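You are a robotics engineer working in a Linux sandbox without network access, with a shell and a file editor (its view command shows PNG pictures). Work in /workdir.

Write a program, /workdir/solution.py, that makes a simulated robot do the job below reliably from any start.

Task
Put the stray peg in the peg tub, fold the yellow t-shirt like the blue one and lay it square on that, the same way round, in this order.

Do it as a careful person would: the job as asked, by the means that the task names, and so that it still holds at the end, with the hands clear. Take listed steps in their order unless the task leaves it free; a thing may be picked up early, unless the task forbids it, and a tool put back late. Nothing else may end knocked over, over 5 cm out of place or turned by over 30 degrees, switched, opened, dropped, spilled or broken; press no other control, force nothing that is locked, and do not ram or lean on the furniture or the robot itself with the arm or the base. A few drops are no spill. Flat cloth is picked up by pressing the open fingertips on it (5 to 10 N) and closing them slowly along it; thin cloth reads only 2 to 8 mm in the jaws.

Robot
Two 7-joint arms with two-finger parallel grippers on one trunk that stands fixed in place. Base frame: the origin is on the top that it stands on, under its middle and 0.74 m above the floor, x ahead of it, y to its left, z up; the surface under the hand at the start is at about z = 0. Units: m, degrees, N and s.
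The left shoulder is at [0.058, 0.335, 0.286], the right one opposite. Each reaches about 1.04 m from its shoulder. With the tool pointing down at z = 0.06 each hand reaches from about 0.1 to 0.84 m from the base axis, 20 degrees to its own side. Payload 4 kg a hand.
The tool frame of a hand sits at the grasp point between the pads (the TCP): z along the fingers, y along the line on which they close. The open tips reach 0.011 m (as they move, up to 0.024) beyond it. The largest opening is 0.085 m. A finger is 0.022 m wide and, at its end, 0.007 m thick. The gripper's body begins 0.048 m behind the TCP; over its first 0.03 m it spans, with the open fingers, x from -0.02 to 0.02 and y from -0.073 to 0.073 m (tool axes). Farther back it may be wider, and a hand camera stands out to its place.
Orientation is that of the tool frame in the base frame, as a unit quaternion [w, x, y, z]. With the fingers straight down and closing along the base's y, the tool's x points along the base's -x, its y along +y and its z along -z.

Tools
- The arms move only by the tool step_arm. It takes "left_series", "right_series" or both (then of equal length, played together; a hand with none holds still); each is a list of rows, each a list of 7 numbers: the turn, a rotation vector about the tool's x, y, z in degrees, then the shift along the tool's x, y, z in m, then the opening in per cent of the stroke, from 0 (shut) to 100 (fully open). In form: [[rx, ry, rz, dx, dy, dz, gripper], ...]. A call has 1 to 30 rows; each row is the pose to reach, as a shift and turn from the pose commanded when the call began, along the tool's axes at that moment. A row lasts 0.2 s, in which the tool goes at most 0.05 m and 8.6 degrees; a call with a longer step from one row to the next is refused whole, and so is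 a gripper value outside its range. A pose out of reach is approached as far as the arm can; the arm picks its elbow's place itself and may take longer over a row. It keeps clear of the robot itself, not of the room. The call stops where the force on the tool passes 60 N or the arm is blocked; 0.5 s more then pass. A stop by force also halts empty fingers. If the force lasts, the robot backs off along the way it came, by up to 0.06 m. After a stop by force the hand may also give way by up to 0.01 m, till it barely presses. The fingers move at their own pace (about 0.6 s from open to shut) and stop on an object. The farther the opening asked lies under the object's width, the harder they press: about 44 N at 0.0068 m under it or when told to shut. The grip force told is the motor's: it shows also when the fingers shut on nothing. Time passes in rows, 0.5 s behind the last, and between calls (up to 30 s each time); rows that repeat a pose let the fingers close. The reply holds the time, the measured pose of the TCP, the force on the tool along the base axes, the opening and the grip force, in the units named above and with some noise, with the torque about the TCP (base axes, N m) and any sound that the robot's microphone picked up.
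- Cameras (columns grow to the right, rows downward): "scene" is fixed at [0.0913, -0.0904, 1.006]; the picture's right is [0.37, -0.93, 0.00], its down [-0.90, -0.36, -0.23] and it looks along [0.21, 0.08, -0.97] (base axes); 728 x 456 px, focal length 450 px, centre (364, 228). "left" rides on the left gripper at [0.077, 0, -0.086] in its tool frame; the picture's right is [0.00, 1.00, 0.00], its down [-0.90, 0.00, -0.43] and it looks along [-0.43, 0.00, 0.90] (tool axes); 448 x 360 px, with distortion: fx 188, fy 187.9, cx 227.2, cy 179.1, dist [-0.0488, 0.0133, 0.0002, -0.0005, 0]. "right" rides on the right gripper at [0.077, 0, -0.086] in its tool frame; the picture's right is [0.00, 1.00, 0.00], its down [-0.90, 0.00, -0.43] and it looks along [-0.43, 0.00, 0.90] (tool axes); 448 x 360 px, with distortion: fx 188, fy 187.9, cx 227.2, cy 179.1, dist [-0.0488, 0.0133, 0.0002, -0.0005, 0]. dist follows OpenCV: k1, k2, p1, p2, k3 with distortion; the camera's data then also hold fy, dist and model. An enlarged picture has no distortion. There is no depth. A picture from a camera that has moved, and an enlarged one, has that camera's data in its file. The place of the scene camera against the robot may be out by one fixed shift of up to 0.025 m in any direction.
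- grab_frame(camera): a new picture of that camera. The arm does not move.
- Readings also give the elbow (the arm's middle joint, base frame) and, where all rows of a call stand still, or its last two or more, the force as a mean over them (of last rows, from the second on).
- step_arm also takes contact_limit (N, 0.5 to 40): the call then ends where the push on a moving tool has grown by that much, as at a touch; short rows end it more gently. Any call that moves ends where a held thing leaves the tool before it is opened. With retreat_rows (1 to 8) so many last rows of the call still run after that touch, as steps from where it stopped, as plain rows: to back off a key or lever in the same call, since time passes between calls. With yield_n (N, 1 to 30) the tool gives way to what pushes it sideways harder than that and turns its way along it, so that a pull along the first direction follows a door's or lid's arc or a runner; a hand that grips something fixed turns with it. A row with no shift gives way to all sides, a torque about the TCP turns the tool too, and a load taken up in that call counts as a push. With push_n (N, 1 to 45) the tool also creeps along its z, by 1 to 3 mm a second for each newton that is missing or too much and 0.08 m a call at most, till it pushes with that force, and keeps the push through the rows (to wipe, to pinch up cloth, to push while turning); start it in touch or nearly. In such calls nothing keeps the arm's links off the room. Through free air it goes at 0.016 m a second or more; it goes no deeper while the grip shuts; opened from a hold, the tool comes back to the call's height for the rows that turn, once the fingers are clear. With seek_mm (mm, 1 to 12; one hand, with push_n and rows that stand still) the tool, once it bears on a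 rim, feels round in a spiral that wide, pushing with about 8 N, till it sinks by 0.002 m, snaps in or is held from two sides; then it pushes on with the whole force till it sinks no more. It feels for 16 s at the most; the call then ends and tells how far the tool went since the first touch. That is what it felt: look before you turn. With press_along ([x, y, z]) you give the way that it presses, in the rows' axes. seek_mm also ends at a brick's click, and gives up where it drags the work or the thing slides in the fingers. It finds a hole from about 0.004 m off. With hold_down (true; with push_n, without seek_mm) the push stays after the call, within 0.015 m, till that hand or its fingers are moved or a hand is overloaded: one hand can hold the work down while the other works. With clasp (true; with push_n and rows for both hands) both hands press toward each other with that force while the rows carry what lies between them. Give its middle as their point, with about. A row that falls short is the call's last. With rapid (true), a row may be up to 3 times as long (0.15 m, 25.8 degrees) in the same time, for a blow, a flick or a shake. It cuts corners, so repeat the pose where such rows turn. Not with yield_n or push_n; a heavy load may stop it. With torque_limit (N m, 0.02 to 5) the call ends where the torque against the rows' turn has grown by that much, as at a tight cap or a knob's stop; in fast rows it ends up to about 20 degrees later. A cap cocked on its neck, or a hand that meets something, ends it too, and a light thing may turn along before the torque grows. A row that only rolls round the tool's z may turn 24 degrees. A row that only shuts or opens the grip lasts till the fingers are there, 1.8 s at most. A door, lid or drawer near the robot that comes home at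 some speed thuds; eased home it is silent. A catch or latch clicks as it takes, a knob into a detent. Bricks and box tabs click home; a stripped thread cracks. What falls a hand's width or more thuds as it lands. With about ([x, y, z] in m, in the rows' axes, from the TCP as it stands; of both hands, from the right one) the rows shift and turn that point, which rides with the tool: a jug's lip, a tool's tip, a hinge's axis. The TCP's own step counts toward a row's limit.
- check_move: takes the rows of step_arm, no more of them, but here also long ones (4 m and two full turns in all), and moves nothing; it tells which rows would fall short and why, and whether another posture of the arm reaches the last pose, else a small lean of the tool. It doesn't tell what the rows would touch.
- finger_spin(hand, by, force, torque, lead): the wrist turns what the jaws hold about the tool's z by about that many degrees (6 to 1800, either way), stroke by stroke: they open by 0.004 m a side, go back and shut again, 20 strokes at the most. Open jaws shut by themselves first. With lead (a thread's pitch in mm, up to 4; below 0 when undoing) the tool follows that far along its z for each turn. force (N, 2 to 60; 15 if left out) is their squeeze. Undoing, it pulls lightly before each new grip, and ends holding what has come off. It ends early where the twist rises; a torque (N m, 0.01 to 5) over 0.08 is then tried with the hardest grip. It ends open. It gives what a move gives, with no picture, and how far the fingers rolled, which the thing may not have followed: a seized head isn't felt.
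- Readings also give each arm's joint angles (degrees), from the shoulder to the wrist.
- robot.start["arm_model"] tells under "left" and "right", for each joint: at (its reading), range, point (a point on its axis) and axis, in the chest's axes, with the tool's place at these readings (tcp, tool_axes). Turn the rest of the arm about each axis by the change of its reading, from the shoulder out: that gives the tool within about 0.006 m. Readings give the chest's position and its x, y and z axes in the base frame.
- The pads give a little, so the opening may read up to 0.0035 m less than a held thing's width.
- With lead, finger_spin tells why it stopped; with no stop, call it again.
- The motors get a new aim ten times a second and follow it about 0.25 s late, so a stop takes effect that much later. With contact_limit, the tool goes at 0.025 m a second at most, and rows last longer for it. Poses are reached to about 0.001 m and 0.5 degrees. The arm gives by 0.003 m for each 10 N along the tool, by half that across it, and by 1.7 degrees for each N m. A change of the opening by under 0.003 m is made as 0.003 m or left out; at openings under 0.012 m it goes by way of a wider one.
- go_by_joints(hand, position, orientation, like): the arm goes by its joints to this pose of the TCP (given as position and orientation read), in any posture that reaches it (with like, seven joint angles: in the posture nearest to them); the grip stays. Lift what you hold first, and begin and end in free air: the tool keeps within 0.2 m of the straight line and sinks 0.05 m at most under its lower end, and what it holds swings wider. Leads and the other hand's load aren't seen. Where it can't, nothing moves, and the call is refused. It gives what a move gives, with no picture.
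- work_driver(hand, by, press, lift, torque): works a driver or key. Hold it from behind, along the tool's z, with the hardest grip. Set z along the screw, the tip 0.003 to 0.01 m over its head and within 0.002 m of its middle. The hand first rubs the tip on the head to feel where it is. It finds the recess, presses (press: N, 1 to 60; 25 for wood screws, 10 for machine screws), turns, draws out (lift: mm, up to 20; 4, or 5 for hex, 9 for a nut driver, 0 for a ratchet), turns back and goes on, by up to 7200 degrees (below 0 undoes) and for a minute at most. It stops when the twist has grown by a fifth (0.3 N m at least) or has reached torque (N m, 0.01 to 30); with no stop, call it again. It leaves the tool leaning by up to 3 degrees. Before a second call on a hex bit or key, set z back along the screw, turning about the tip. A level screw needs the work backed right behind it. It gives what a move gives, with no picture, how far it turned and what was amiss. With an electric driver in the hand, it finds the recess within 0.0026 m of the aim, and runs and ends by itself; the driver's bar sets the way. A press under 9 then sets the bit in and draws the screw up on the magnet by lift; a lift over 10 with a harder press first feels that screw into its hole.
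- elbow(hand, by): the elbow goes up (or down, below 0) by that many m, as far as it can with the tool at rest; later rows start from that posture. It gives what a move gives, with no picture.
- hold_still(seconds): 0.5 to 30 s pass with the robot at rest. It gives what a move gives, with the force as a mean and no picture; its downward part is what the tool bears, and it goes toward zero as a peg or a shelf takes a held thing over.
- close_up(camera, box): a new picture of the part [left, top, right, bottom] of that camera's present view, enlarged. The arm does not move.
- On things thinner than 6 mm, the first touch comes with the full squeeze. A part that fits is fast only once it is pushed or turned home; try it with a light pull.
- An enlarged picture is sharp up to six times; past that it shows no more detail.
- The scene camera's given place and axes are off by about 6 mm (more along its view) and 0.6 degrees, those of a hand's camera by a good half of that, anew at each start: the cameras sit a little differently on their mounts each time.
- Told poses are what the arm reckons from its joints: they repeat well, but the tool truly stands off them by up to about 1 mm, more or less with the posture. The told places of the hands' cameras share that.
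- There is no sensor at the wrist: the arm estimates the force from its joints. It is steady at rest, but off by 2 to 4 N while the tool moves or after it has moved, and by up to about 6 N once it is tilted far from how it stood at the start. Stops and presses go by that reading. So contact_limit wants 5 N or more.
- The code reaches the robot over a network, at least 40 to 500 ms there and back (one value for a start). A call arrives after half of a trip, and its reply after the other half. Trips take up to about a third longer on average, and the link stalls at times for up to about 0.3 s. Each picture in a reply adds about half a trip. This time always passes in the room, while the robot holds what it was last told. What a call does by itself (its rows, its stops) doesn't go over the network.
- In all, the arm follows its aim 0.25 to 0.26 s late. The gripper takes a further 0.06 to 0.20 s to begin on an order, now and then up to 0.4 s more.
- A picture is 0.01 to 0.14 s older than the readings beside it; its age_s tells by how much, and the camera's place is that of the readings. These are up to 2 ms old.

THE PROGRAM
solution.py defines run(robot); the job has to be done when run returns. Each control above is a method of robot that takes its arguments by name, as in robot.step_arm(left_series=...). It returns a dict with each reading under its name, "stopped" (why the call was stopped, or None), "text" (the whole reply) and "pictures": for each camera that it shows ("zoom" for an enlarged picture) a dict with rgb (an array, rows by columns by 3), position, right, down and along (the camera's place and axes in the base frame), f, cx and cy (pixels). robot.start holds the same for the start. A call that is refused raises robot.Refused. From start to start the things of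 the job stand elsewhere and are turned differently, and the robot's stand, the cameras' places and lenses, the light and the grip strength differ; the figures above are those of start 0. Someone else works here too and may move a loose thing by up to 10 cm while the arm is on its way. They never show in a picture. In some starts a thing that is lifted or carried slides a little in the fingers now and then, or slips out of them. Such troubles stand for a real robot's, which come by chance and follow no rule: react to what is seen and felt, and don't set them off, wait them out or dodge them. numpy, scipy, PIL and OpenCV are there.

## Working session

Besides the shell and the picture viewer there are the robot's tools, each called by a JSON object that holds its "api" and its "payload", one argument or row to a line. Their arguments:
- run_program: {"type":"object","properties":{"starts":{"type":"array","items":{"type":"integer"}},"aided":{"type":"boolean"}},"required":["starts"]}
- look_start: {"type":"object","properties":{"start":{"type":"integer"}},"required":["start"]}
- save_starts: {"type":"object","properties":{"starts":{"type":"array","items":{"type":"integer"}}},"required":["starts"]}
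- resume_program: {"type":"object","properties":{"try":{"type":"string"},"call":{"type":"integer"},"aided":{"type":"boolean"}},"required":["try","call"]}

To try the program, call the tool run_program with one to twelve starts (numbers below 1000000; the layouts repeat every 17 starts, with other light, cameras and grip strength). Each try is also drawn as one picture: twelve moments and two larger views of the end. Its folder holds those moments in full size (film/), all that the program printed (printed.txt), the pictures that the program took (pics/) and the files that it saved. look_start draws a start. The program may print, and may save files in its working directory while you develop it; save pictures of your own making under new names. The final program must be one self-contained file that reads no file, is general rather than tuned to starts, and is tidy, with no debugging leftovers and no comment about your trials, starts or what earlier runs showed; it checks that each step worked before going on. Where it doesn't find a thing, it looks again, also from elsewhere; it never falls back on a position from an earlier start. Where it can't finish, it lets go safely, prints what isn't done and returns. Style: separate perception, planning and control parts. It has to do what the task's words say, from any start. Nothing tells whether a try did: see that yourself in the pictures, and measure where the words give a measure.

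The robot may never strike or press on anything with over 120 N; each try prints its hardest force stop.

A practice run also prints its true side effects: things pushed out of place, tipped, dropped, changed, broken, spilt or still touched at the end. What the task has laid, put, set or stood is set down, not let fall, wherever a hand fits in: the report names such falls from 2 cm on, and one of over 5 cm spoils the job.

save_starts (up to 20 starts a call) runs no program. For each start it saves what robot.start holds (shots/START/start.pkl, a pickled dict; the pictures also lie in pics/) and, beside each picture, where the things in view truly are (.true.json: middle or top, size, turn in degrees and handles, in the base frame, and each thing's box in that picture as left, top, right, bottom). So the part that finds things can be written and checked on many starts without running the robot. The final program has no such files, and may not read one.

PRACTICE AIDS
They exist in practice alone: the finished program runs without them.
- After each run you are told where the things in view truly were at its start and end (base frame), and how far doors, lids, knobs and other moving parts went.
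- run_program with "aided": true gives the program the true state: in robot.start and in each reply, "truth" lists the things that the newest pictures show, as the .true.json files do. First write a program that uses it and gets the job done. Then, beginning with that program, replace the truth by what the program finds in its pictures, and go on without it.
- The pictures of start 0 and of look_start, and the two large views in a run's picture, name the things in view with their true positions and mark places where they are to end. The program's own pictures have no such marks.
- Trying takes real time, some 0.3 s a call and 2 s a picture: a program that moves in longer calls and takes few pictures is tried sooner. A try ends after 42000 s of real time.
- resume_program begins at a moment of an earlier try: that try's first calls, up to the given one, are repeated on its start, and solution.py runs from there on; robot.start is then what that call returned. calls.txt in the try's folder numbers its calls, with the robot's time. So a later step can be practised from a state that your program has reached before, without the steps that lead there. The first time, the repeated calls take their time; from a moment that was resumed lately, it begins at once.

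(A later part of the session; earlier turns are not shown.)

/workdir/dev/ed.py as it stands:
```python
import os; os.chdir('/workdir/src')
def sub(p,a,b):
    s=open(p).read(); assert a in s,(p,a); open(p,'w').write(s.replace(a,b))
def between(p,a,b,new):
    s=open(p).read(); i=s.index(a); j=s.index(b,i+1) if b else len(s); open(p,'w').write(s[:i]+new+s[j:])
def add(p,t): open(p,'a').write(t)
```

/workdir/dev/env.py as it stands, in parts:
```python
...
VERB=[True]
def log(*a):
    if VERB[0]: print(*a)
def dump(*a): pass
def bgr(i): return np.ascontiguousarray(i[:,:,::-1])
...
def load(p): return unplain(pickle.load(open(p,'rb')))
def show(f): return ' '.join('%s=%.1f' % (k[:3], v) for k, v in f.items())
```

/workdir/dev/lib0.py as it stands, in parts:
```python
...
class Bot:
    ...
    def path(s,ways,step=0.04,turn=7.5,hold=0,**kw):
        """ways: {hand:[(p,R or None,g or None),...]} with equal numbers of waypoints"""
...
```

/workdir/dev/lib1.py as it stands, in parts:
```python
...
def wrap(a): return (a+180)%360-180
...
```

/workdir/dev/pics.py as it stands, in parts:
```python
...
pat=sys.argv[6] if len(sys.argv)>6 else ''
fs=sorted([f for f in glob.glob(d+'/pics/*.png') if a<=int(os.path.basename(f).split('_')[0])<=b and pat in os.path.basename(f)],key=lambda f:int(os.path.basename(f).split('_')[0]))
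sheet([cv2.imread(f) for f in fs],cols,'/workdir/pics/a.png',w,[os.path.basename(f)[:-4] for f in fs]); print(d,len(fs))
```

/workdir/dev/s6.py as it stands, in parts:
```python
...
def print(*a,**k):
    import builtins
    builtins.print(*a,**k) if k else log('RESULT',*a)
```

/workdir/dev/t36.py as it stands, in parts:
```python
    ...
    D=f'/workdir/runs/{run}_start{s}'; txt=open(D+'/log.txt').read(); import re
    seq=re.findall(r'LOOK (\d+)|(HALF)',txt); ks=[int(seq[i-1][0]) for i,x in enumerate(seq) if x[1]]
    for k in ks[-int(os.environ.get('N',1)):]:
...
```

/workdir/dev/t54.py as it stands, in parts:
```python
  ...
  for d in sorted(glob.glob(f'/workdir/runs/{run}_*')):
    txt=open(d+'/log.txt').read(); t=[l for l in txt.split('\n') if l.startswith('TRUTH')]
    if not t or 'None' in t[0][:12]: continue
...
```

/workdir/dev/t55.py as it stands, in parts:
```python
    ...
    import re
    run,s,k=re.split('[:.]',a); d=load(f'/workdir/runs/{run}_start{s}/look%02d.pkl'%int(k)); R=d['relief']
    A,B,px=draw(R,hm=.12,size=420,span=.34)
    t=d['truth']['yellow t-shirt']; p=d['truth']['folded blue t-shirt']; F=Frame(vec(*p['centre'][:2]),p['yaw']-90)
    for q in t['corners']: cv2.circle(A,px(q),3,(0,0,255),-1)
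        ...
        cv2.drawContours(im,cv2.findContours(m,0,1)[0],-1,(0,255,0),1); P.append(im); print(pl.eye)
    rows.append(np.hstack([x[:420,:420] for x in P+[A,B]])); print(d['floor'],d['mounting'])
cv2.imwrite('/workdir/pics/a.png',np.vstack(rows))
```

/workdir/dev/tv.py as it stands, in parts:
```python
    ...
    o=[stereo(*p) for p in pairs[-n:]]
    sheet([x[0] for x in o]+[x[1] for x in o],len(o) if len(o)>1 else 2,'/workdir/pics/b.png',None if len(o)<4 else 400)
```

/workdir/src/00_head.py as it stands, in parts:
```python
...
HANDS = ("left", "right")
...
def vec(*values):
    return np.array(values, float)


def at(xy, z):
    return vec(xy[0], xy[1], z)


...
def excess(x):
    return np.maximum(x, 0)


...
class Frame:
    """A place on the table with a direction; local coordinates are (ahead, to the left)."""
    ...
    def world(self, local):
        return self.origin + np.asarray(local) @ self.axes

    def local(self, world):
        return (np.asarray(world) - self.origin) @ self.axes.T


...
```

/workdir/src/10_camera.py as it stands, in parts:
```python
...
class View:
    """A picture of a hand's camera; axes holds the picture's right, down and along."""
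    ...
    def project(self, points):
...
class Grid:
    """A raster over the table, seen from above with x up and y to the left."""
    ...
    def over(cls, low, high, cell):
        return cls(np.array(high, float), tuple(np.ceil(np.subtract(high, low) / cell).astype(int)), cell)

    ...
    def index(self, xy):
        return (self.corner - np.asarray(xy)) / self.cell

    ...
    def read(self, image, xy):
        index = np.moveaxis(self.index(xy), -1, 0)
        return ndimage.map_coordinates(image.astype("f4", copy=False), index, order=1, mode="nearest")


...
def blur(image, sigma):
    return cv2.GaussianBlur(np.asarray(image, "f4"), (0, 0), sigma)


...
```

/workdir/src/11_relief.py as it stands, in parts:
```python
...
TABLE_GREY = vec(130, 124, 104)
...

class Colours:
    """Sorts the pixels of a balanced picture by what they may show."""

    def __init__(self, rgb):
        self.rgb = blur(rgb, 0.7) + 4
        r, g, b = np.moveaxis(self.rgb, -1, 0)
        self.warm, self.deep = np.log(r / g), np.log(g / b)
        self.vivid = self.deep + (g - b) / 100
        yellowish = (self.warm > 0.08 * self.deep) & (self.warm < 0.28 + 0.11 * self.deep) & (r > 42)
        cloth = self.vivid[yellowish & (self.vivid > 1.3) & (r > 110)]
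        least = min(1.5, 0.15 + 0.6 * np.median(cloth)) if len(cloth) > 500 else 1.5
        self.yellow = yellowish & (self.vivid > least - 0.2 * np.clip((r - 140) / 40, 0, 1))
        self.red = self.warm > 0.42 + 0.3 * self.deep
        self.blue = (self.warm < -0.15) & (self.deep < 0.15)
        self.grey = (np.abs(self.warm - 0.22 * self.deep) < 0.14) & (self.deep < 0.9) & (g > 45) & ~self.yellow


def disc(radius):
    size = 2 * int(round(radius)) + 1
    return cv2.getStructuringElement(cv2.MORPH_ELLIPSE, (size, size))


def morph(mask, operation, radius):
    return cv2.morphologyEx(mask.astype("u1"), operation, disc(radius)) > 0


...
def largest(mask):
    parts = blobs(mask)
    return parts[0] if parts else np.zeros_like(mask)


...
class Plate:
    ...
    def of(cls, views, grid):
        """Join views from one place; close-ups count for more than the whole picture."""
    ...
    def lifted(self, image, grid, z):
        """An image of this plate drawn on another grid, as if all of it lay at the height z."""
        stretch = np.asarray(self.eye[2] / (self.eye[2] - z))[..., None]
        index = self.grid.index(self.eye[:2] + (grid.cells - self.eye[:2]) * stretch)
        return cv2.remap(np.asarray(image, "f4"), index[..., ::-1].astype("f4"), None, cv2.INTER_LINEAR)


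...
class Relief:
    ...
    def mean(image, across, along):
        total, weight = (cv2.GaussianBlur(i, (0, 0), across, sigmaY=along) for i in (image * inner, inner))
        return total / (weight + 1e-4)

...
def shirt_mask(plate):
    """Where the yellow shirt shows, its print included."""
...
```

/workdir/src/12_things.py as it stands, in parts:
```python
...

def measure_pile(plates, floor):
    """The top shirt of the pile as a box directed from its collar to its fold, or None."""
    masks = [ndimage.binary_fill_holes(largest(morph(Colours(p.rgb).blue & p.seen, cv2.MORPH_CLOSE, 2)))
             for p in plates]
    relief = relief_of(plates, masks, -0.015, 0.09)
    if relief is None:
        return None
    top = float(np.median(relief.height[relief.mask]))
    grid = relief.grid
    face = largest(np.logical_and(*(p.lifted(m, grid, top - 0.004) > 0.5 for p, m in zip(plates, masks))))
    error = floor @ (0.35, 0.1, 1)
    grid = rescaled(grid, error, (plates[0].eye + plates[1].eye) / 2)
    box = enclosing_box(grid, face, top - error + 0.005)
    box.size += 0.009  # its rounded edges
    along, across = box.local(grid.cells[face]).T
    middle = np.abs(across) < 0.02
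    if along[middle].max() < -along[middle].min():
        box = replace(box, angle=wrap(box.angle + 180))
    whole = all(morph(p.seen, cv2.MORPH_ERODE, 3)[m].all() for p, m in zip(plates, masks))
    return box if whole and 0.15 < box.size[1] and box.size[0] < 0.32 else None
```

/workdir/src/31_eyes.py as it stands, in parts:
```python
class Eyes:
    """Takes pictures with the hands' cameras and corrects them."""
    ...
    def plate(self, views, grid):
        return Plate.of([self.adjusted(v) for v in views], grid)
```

```bash
cd /workdir/dev && cat > mkpile.py <<'E'
from env import *
import re
VERB[0]=False
out=[]
def view(f,h):
    j=json.load(open(f[:-4]+'.json')); j['rgb']=cv2.imread(f)[...,::-1].copy(); return View.of(h,j)
for d in sorted(glob.glob('/workdir/runs/0[3-9]*_start*')):
    if not os.path.exists(d+'/log.txt'): continue
    txt=open(d+'/log.txt').read()
    if 'PILE' not in txt or 'RESUME' in txt: continue
    k=int(re.findall(r'LOOK (\d+)',txt[:txt.index('PILE')])[-1])
    try: L=load(d+'/look%02d.pkl'%k)
    except Exception as e: continue
    if 'mounting' not in L: continue
    t=L['truth'].get('folded blue t-shirt')
    if not t: continue
    fs=sorted(glob.glob(d+'/pics/*.png'),key=lambda f:int(os.path.basename(f).split('_')[0])); n=[f.split('_')[-1][:-4] for f in fs]
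    for i in range(len(fs)-4):
        if n[i:i+4]==['left','right','zoom','zoom'] and n[i+4]!='zoom':
            z=view(fs[i+2],'left'); c=z.project(at(t['centre'],.04))/vec(*z.rgb.shape[1::-1])
            if np.abs(c-.5).max()<.1 and i>40:
                out.append(dict(name=d[-12:],views=[[view(fs[i+j],h).__dict__ for j in (m,m+2)] for m,h in enumerate(HANDS)],truth=t,**{k:L[k] for k in('mounting','gains','floor')})); break
pickle.dump(out,open('piles.pkl','wb')); print([o['name'] for o in out])
E
python3 mkpile.py; cat > t56.py <<'E'
from env import *
VERB[0]=False
ims=[];E=[]
for o in pickle.load(open('piles.pkl','rb')):
    eyes=Eyes(None); eyes.mounting,eyes.gains=o['mounting'],o['gains']; t=o['truth']; c=vec(*t['centre'][:2]); F=Frame(c,t['yaw']-90)
    grid=Grid.over(c-.22,c+.22,.00125); plates=[eyes.plate([View(**v) for v in vs],grid) for vs in o['views']]
    p=measure_pile(plates,o['floor'])
    e=p and np.r_[F.local(p.origin)*1000,wrap(p.angle-F.angle),(p.size-(.229,.189))*1000,(p.top-.042)*1000].round(1); print(o['name'],e)
    if p: E.append(e)
    if any(a in o['name'] for a in sys.argv[1:]):
        g=Grid.over(c-.17,c+.17,.34/400)
        for pl in plates:
            im=bgr(np.clip(255*(pl.lifted(pl.rgb,g,.04)/255)**.6,0,255).astype('u1')); m=(pl.lifted(pile_mask(pl) if 'pile_mask' in globals() else Colours(pl.rgb).blue,g,.04)>.5).astype('u1')
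            cv2.drawContours(im,cv2.findContours(m,0,1)[0],-1,(0,255,0),1)
            cv2.polylines(im,[np.array([g.index(F.world((x*.1145,y*.0945)))[::-1] for x,y in((1,1),(1,-1),(-1,-1),(-1,1))]).astype(int)],True,(255,255,255),1)
            cv2.putText(im,o['name'],(4,16),0,.5,(255,255,255),1); ims.append(im[:400,:400])
print(np.mean(E,0),np.std(E,0))
while len(ims)%4: ims.append(ims[0]*0)
if ims: cv2.imwrite('/workdir/pics/a.png',np.vstack([np.hstack(ims[i:i+4]) for i in range(0,len(ims),4)]))
E
python3 t56.py 045_start89 044_start82 045_start91 045_start104
```

```text
['045_start104', '045_start109', '045_start113', '045_start114', '/045_start89', '/045_start90', '/045_start91', '/045_start92', '/045_start93', '/045_start95', '/045_start96', '/045_start98']
045_start104 [ 0.6 -0.1 -0.4 -0.1  2.1 -7.2]
045_start109 [ 3.8 -0.2 -0.6  0.8  0.4 -5.1]
045_start113 [-0.9  2.   2.1 -1.1  0.6 -1.4]
045_start114 [ 0.4  2.   2.   0.5  0.  -1.2]
/045_start89 [  5.   -8.3  -0.8  -4.8 -11.    2.7]
/045_start90 [ 1.3  1.8  1.6  2.8 -1.9 -2.5]
/045_start91 [ 0.8 -3.3  0.6 -3.5 -1.9 -2.9]
/045_start92 [ 2.4 -0.3  1.1 -0.3 -1.  -0.8]
/045_start93 [ 1.5 -0.5  0.7 -0.7  1.1  0.4]
/045_start95 [ 1.9 -0.5  0.   0.3  1.6 -2.3]
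/045_start96 [-1.7  0.4  2.1  0.3  1.6 -3.2]
/045_start98 [ 4.  -1.1  0.5 -0.4  1.9  0.9]
[ 1.592 -0.675  0.742 -0.517 -0.542 -1.883] [1.898 2.701 1.01  1.892 3.423 2.546]
```

View /workdir/pics/a.png

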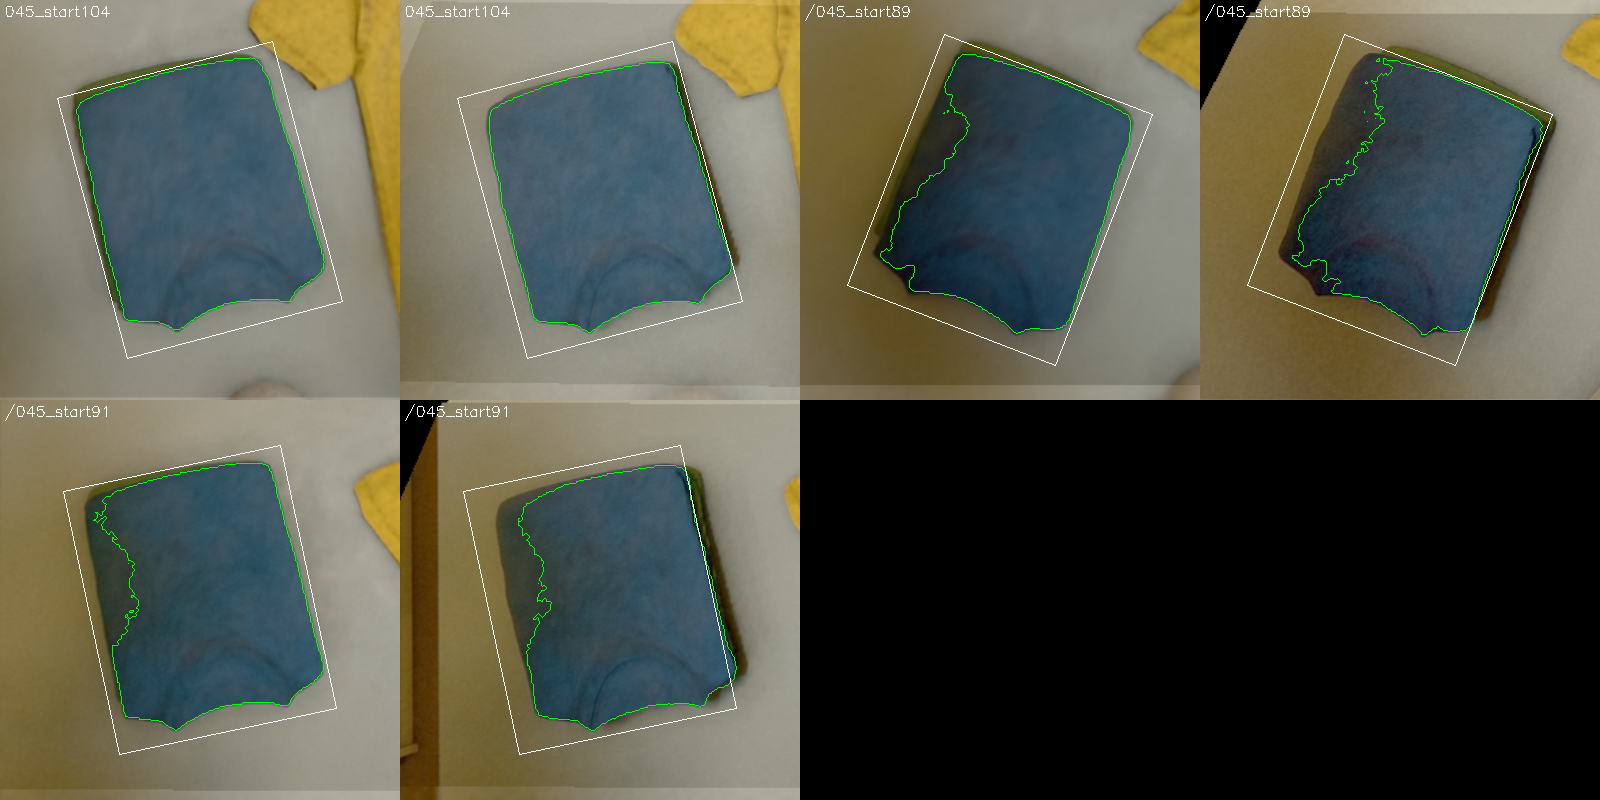

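```bash
cd /workdir/dev && cat > t57.py <<'E'
from env import *
VERB[0]=False
np.set_printoptions(precision=2,linewidth=250)
def prof(pl,F,z):
    g=Grid.over(F.origin-.22,F.origin+.22,.00125); C=Colours(pl.lifted(blur(pl.rgb,1),g,z)); ys=np.array([.15,.13,.11,.1,.09,.08,.07,.06,.04,0,-.06,-.08,-.09,-.1,-.11,-.14]); P=F.world(np.c_[0*ys,ys])
    for k in range(3): print('rgb'[k],g.read(C.rgb[...,k],P).round().astype(int))
    print('w',g.read(C.warm,P)); print('d',g.read(C.deep,P)); print('v',g.read(C.vivid,P)); print()
o=[o for o in pickle.load(open('piles.pkl','rb')) if '89' in o['name']][0]
eyes=Eyes(None); eyes.mounting,eyes.gains=o['mounting'],o['gains']; t=o['truth']; c=vec(*t['centre'][:2]); F=Frame(c,t['yaw']-90); print(o['gains'])
grid=Grid.over(c-.22,c+.22,.00125)
for vs in o['views']: prof(eyes.plate([View(**v) for v in vs],grid),F,.04)
for pl in load('/workdir/runs/045_start89/look27.pkl')['plates']: prof(pl,F,.07)
E
python3 t57.py; ls ../runs | cut -d_ -f1 | uniq -c | tr '\n' ' '; ls ../runs/044_start82 | head -30 | tr '\n' ' '; df -h /workdir | tail -1; ls ../shots | wc -l
```

```text
{'left': array([0.82, 0.9 , 0.92]), 'right': array([0.87, 0.95, 0.94])}
r [ 73  70  64  58  46  15  15  12  11  16  17  22  62  86  92 101]
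g [ 57  54  50  45  37  15  15  14  20  31  37  39  67  85  93 101]
b [20 18 16 13 10  8 11 17 27 43 51 54 66 75 82 90]
w [ 0.25  0.25  0.25  0.25  0.22  0.02  0.04 -0.17 -0.56 -0.62 -0.75 -0.57 -0.08  0.   -0.01 -0.01]
d [ 1.03  1.13  1.17  1.25  1.34  0.55  0.3  -0.19 -0.3  -0.34 -0.34 -0.32  0.02  0.13  0.12  0.12]
v [ 1.4   1.49  1.51  1.58  1.61  0.61  0.33 -0.22 -0.37 -0.46 -0.49 -0.47  0.03  0.24  0.23  0.23]

r [ 86  85  83  81  79  32  22  15  16  23  28  28  15  25  72 109]
g [ 66  64  63  62  60  26  19  15  21  36  44  45  27  15  71 106]
b [24 22 20 19 19 10 14 17 27 48 57 60 34  6 59 91]
w [ 0.27  0.28  0.27  0.28  0.28  0.23  0.17 -0.02 -0.29 -0.43 -0.43 -0.45 -0.59  0.49  0.02  0.02]
d [ 1.    1.07  1.14  1.18  1.17  0.92  0.32 -0.13 -0.24 -0.29 -0.28 -0.29 -0.25  0.96  0.19  0.16]
v [ 1.41  1.49  1.57  1.61  1.58  1.07  0.37 -0.15 -0.3  -0.42 -0.42 -0.44 -0.32  1.05  0.31  0.32]

r [ 74  73  70  68  65  60 106 107 116 125 135 132 136 135 115 100]
g [ 59  57  55  52  50  45  66  68  76  86  98  97 100 101  90 103]
b [24 23 19 17 15 10  5  5  5  8 14 14 16 17 40 92]
w [ 0.24  0.24  0.25  0.26  0.26  0.3   0.46  0.45  0.42  0.37  0.31  0.31  0.31  0.3   0.24 -0.02]
d [0.91 0.93 1.04 1.13 1.23 1.47 2.62 2.64 2.73 2.35 1.93 1.92 1.85 1.79 0.83 0.11]
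v [1.26 1.28 1.4  1.49 1.58 1.82 3.23 3.27 3.44 3.13 2.77 2.75 2.69 2.63 1.33 0.22]

r [  4  82  88  87  86  87 129 131 139 149 163 158 164 163 151  49]
g [  4  64  68  68  66  65  80  82  89  99 116 114 118 118 108  45]
b [ 4 27 26 26 23 21  6  6  6  9 19 21 22 20 15 31]
w [0.   0.25 0.27 0.26 0.27 0.29 0.48 0.46 0.44 0.41 0.34 0.33 0.33 0.32 0.33 0.11]
d [0.   0.86 0.94 0.95 1.05 1.14 2.62 2.7  2.62 2.37 1.81 1.69 1.66 1.78 1.98 0.36]
v [0.   1.23 1.35 1.36 1.47 1.58 3.36 3.46 3.45 3.27 2.78 2.62 2.62 2.76 2.92 0.5 ]

      1 002       1 003       4 004       1 005       1 006       1 007       1 008       1 009       1 010       1 011       1 012       1 013       1 014       1 015       1 016       1 017       1 018      12 019       6 020       1 021       4 022       1 023       2 024      12 025       3 026      12 027      12 028      12 029       1 030       1 031       1 032       1 033       1 034       1 035       1 036       1 037       1 038       1 039       1 040       1 041       1 042      12 043      12 044      12 045 calib.pkl calls.txt film.png hold01.pkl hold02.pkl hold03.pkl hold04.pkl hold05.pkl hold06.pkl hold07.pkl hold08.pkl hold09.pkl log.txt look01.pkl look02.pkl look03.pkl look04.pkl look05.pkl look06.pkl look07.pkl look08.pkl look09.pkl look10.pkl pile.pkl printed.txt solution.py /dev/vda        252G  4.4G   77G   6% /
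17
```

```bash
cd /workdir/dev && cat > /tmp/p.py <<'E'
from ed import *
between('11_relief.py','class Colours:','def disc(','''class Colours:
    """Sorts the pixels of a balanced picture by what they may show. Shade makes all colours
    browner; the bare table round a pixel tells by how much."""

    def __init__(self, rgb):
        self.rgb = blur(rgb, 0.7) + 4
        r, g, b = np.moveaxis(self.rgb, -1, 0)
        self.warm, self.deep = np.log(r / g), np.log(g / b)
        self.vivid = self.deep + (g - b) / 100
        yellowish = (self.warm > 0.08 * self.deep) & (self.warm < 0.28 + 0.11 * self.deep) & (r > 42)
        greyish = (np.abs(self.warm - 0.22 * self.deep) < 0.14) & (g > 45)
        cloth = self.vivid[yellowish & (self.vivid > 1.3) & (r > 110)]
        least = min(1.5, 0.15 + 0.6 * np.median(cloth)) if len(cloth) > 500 else 1.5
        least = least - 0.2 * np.clip((r - 140) / 40, 0, 1)
        bare = morph(greyish & (self.vivid < least), cv2.MORPH_ERODE, 3)
        brown = excess(blur(self.deep * bare, 15) / (blur(bare, 15) + 1e-3) - 0.45)
        self.yellow = yellowish & (self.vivid > least + 0.8 * brown)
        self.red = self.warm > 0.42 + 0.3 * self.deep
        self.blue = (self.warm < 0.6 * brown - 0.15) & (self.deep < 0.8 * brown + 0.15) & ~greyish
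        self.grey = greyish & (self.deep < 0.9) & ~self.yellow


''')
E
cp ../src/11_relief.py /tmp/11_old.py; PYTHONPATH=.:$PYTHONPATH python3 /tmp/p.py; python3 t56.py 045_start89 045_start90 045_start91 045_start109
cat > t58.py <<'E'
from env import *
VERB[0]=False
New=Colours; s=open('/tmp/11_old.py').read(); exec(s[s.index('class Colours'):s.index('def disc')]); Old=Colours
res=[]
for f in sorted(glob.glob('/workdir/runs/04[345]_*/look*.pkl')):
    for k,pl in enumerate(load(f)['plates']):
        Colours=Old; a=shirt_mask(pl); Colours=New; b=shirt_mask(pl)
        res.append((morph(a^b,cv2.MORPH_OPEN,1).sum(),f,k))
res.sort(reverse=True); print(len(res),[(r[0],r[1][14:-4]) for r in res[:40]])
ims=[];seen={}
for n,f,k in res:
    key=f.split('/')[3]; seen[key]=seen.get(key,0)+1
    if seen[key]>2: continue
    pl=load(f)['plates'][k]; im=bgr(pl.rgb.astype('u1'))
    for C,col in((Old,(0,0,255)),(New,(0,255,0))):
        Colours=C; cv2.drawContours(im,cv2.findContours(shirt_mask(pl).astype('u1'),0,1)[0],-1,col,1)
    im=cv2.resize(im,(380,380)); cv2.putText(im,f[14:-4],(4,16),0,.5,(255,255,255),1); ims.append(im)
    if len(ims)==8: break
cv2.imwrite('/workdir/pics/b.png',np.vstack([np.hstack(ims[i:i+4]) for i in (0,4)]))
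E
python3 t58.py
```

```text
045_start104 [ 0.6 -0.1 -0.4 -0.1  2.1 -7.2]
045_start109 [ 3.6 -0.4 -0.4  1.   1.6 -4.8]
045_start113 [-0.9  2.   2.1 -1.1  0.6 -1.4]
045_start114 [ 0.4  2.   2.1  0.6 -0.3 -1.2]
/045_start89 [ 4.7 -5.6 -0.  -4.1 -7.9  2.7]
/045_start90 [ 1.8  0.9  0.3  1.5  0.1 -2.6]
/045_start91 [ 0.6 -3.2  0.6 -3.9 -1.2 -2.8]
/045_start92 [ 2.4 -0.1  1.3 -0.2 -1.  -0.8]
/045_start93 [ 1.5 -0.5  0.7 -0.7  1.1  0.4]
/045_start95 [ 1.9 -0.5  0.   0.3  1.6 -2.3]
/045_start96 [-1.7  0.4  2.1  0.3  1.6 -3.2]
/045_start98 [ 4.  -1.1  0.5 -0.4  1.9  0.9]
[ 1.575 -0.517  0.742 -0.567  0.017 -1.858] [1.842 2.026 0.905 1.68  2.618 2.514]
946 [(np.int64(0), '045_start98/look09'), (np.int64(0), '045_start98/look09'), (np.int64(0), '045_start98/look08'), (np.int64(0), '045_start98/look08'), (np.int64(0), '045_start98/look07'), (np.int64(0), '045_start98/look07'), (np.int64(0), '045_start98/look06'), (np.int64(0), '045_start98/look06'), (np.int64(0), '045_start98/look05'), (np.int64(0), '045_start98/look05'), (np.int64(0), '045_start98/look04'), (np.int64(0), '045_start98/look04'), (np.int64(0), '045_start98/look03'), (np.int64(0), '045_start98/look03'), (np.int64(0), '045_start98/look02'), (np.int64(0), '045_start98/look02'), (np.int64(0), '045_start98/look01'), (np.int64(0), '045_start98/look01'), (np.int64(0), '045_start96/look23'), (np.int64(0), '045_start96/look23'), (np.int64(0), '045_start96/look22'), (np.int64(0), '045_start96/look22'), (np.int64(0), '045_start96/look21'), (np.int64(0), '045_start96/look21'), (np.int64(0), '045_start96/look20'), (np.int64(0), '045_start96/look20'), (np.int64(0), '045_start96/look19'), (np.int64(0), '045_start96/look19'), (np.int64(0), '045_start96/look18'), (np.int64(0), '045_start96/look18'), (np.int64(0), '045_start96/look17'),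 (np.int64(0), '045_start96/look17'), (np.int64(0), '045_start96/look16'), (np.int64(0), '045_start96/look16'), (np.int64(0), '045_start96/look15'), (np.int64(0), '045_start96/look15'), (np.int64(0), '045_start96/look14'), (np.int64(0), '045_start96/look14'), (np.int64(0), '045_start96/look13'), (np.int64(0), '045_start96/look13')]
```

View /workdir/pics/a.png

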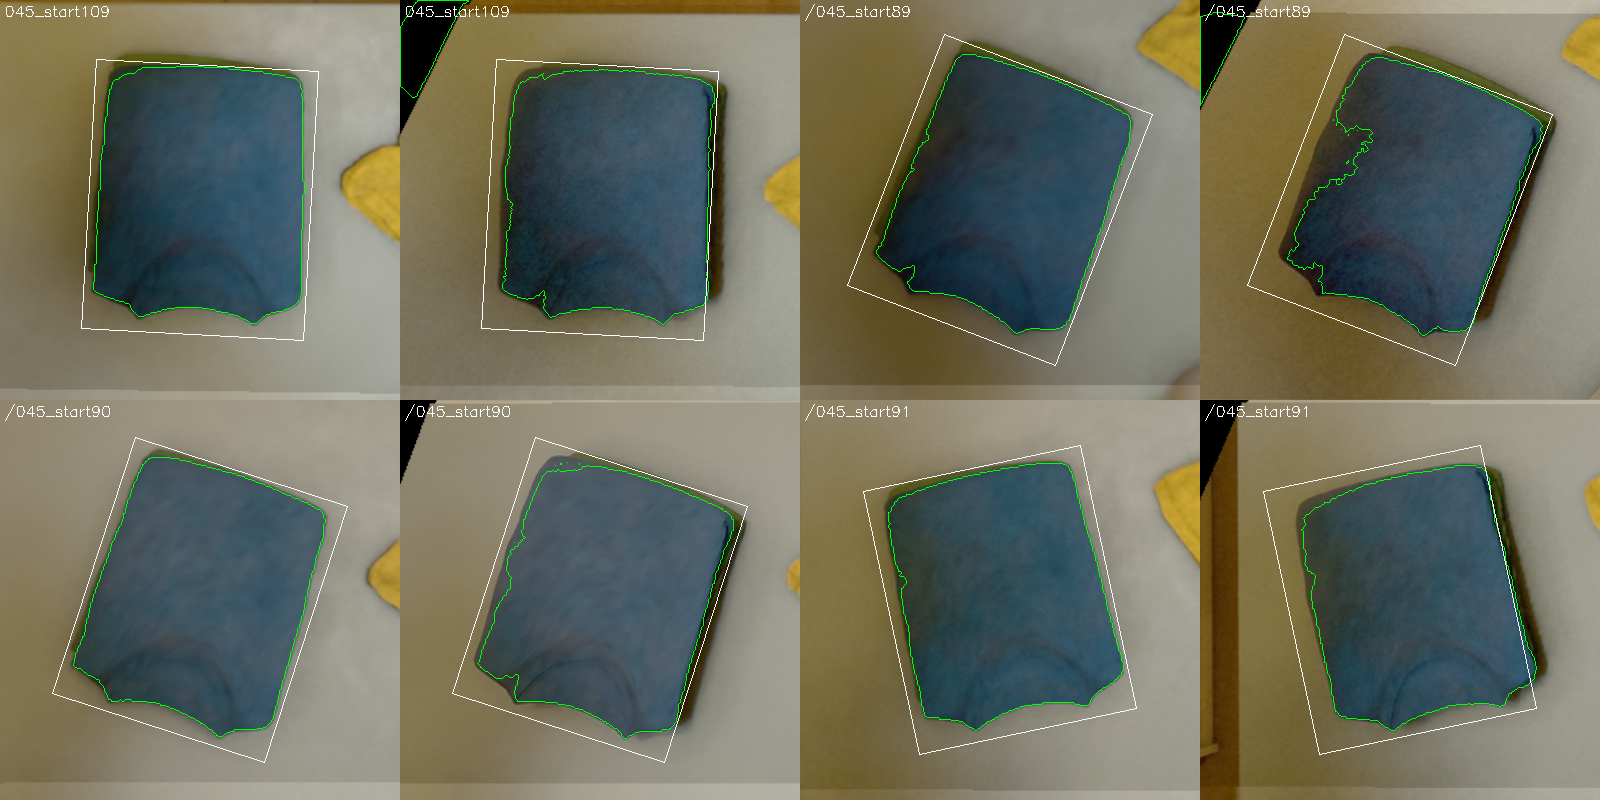

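View /workdir/pics/b.png

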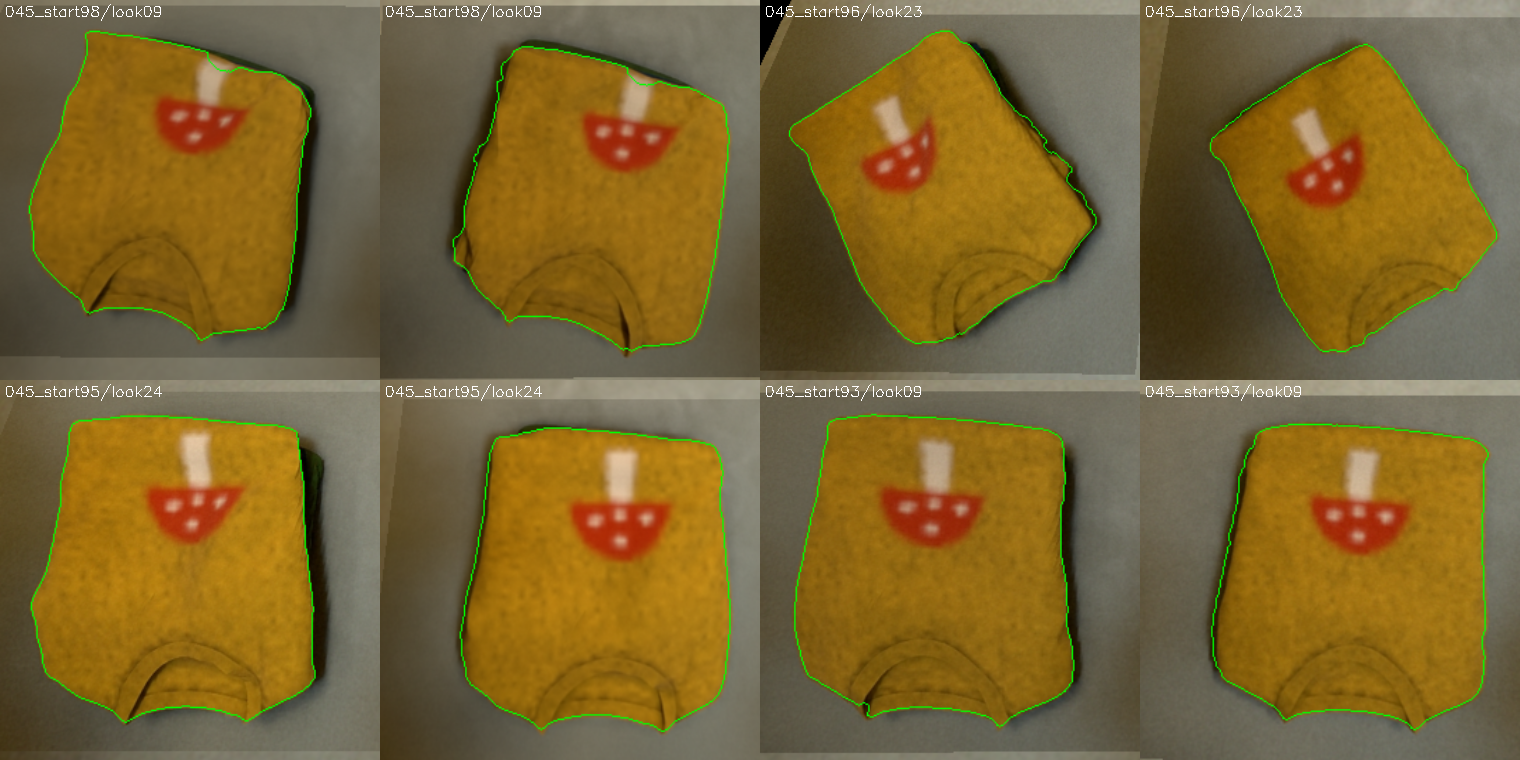

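```bash
cd /workdir/dev && cat > /tmp/p.py <<'E'
from ed import *
sub('11_relief.py','''        brown = excess(blur(self.deep * bare, 15) / (blur(bare, 15) + 1e-3) - 0.45)
''','''        table = (blur(self.rgb * bare[..., None], 15) + 1e-3 * TABLE_GREY) / (blur(bare, 15)[..., None] + 1e-3)
        brown = excess(np.log(table[..., 1] / table[..., 2]) - 0.45)
''')
sub('11_relief.py','''        self.grey = greyish & (self.deep < 0.9) & ~self.yellow
''','''        self.bluish = (r < 0.55 * table[..., 0]) & (b * table[..., 0] > 1.25 * r * table[..., 2])
        self.grey = greyish & (self.deep < 0.9) & ~self.yellow
''')
sub('11_relief.py','''(self.warm < 0.6 * brown - 0.15) & (self.deep < 0.8 * brown + 0.15) & ~greyish''','''(self.warm < np.minimum(0.6 * brown - 0.15, -0.03)) & (self.deep < 0.8 * brown + 0.15)''')
between('12_things.py','def measure_pile','    relief = relief_of','''def pile_mask(plate):
    """Where the blue shirt shows, also where shade or sheen takes most of its colour."""
    colours = Colours(plate.rgb)
    blue = largest(morph(colours.blue & plate.seen, cv2.MORPH_CLOSE, 2))
    blue |= colours.bluish & plate.seen & morph(blue, cv2.MORPH_DILATE, 0.025 / plate.grid.cell)
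    return ndimage.binary_fill_holes(largest(morph(blue, cv2.MORPH_OPEN, 2)))


def measure_pile(plates, floor):
    """The top shirt of the pile as a box directed from its collar to its fold, or None."""
    masks = [pile_mask(p) for p in plates]
''')
E
PYTHONPATH=.:$PYTHONPATH python3 /tmp/p.py; python3 t56.py 045_start89 045_start90 045_start91 045_start109
sed -i 's/^res=\[\]/import env\nres=[]/; s/Colours=Old; a=/env.Colours=Old; a=/; s/Colours=New; b=/env.Colours=New; b=/; s/        Colours=C;/        env.Colours=C;/' t58.py; sed -i 's/(r\[0\],r\[1\]/(int(r[0]),r[1]/' t58.py; python3 t58.py
```

```text
045_start104 [ 0.3  0.1 -0.3  0.8  2.5 -7.1]
045_start109 [ 3.5  0.7  0.   1.6  2.9 -4.8]
045_start113 [ 1.3  0.4  0.2 -1.   2.2 -1.3]
045_start114 [ 0.2  1.7  2.   1.5  0.4 -1.2]
/045_start89 [ 4.9 -5.2 -0.3 -3.2 -2.7  3.1]
/045_start90 [ 1.5  2.8  1.1  2.5  1.4 -2.4]
/045_start91 [ 1.4 -2.5  0.6 -2.3  0.2 -2.7]
/045_start92 [ 2.8  0.4  1.2  0.7  0.1 -0.7]
/045_start93 [ 1.7 -0.5  0.7 -0.3  1.1  0.4]
/045_start95 [ 1.7  0.1  0.5  0.8  1.7 -2.2]
/045_start96 [-0.4  0.1  1.7  2.3  2.1 -3. ]
/045_start98 [ 4.  -1.3  0.1  0.2  2.5  0.9]
[ 1.908 -0.267  0.625  0.3    1.2   -1.75 ] [1.538 1.957 0.718 1.676 1.484 2.546]
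946 [(1468, '045_start89/look09'), (1445, '045_start89/look08'), (1417, '045_start89/look10'), (1345, '045_start89/look18'), (1319, '045_start89/look09'), (1318, '045_start89/look19'), (1203, '045_start89/look27'), (614, '045_start89/look08'), (561, '045_start89/look19'), (493, '045_start89/look18'), (476, '045_start89/look10'), (456, '045_start89/look27'), (261, '043_start80/look07'), (110, '045_start109/look08'), (31, '044_start86/look09'), (23, '045_start91/look09'), (18, '044_start92/look14'), (17, '045_start91/look10'), (10, '044_start86/look09'), (5, '044_start92/look18'), (0, '045_start98/look09'), (0, '045_start98/look09'), (0, '045_start98/look08'), (0, '045_start98/look08'), (0, '045_start98/look07'), (0, '045_start98/look07'), (0, '045_start98/look06'), (0, '045_start98/look06'), (0, '045_start98/look05'), (0, '045_start98/look05'), (0, '045_start98/look04'), (0, '045_start98/look04'), (0, '045_start98/look03'), (0, '045_start98/look03'), (0, '045_start98/look02'), (0, '045_start98/look02'), (0, '045_start98/look01'), (0, '045_start98/look01'), (0, '045_start96/look23'), (0, '045_start96/look23')]
```

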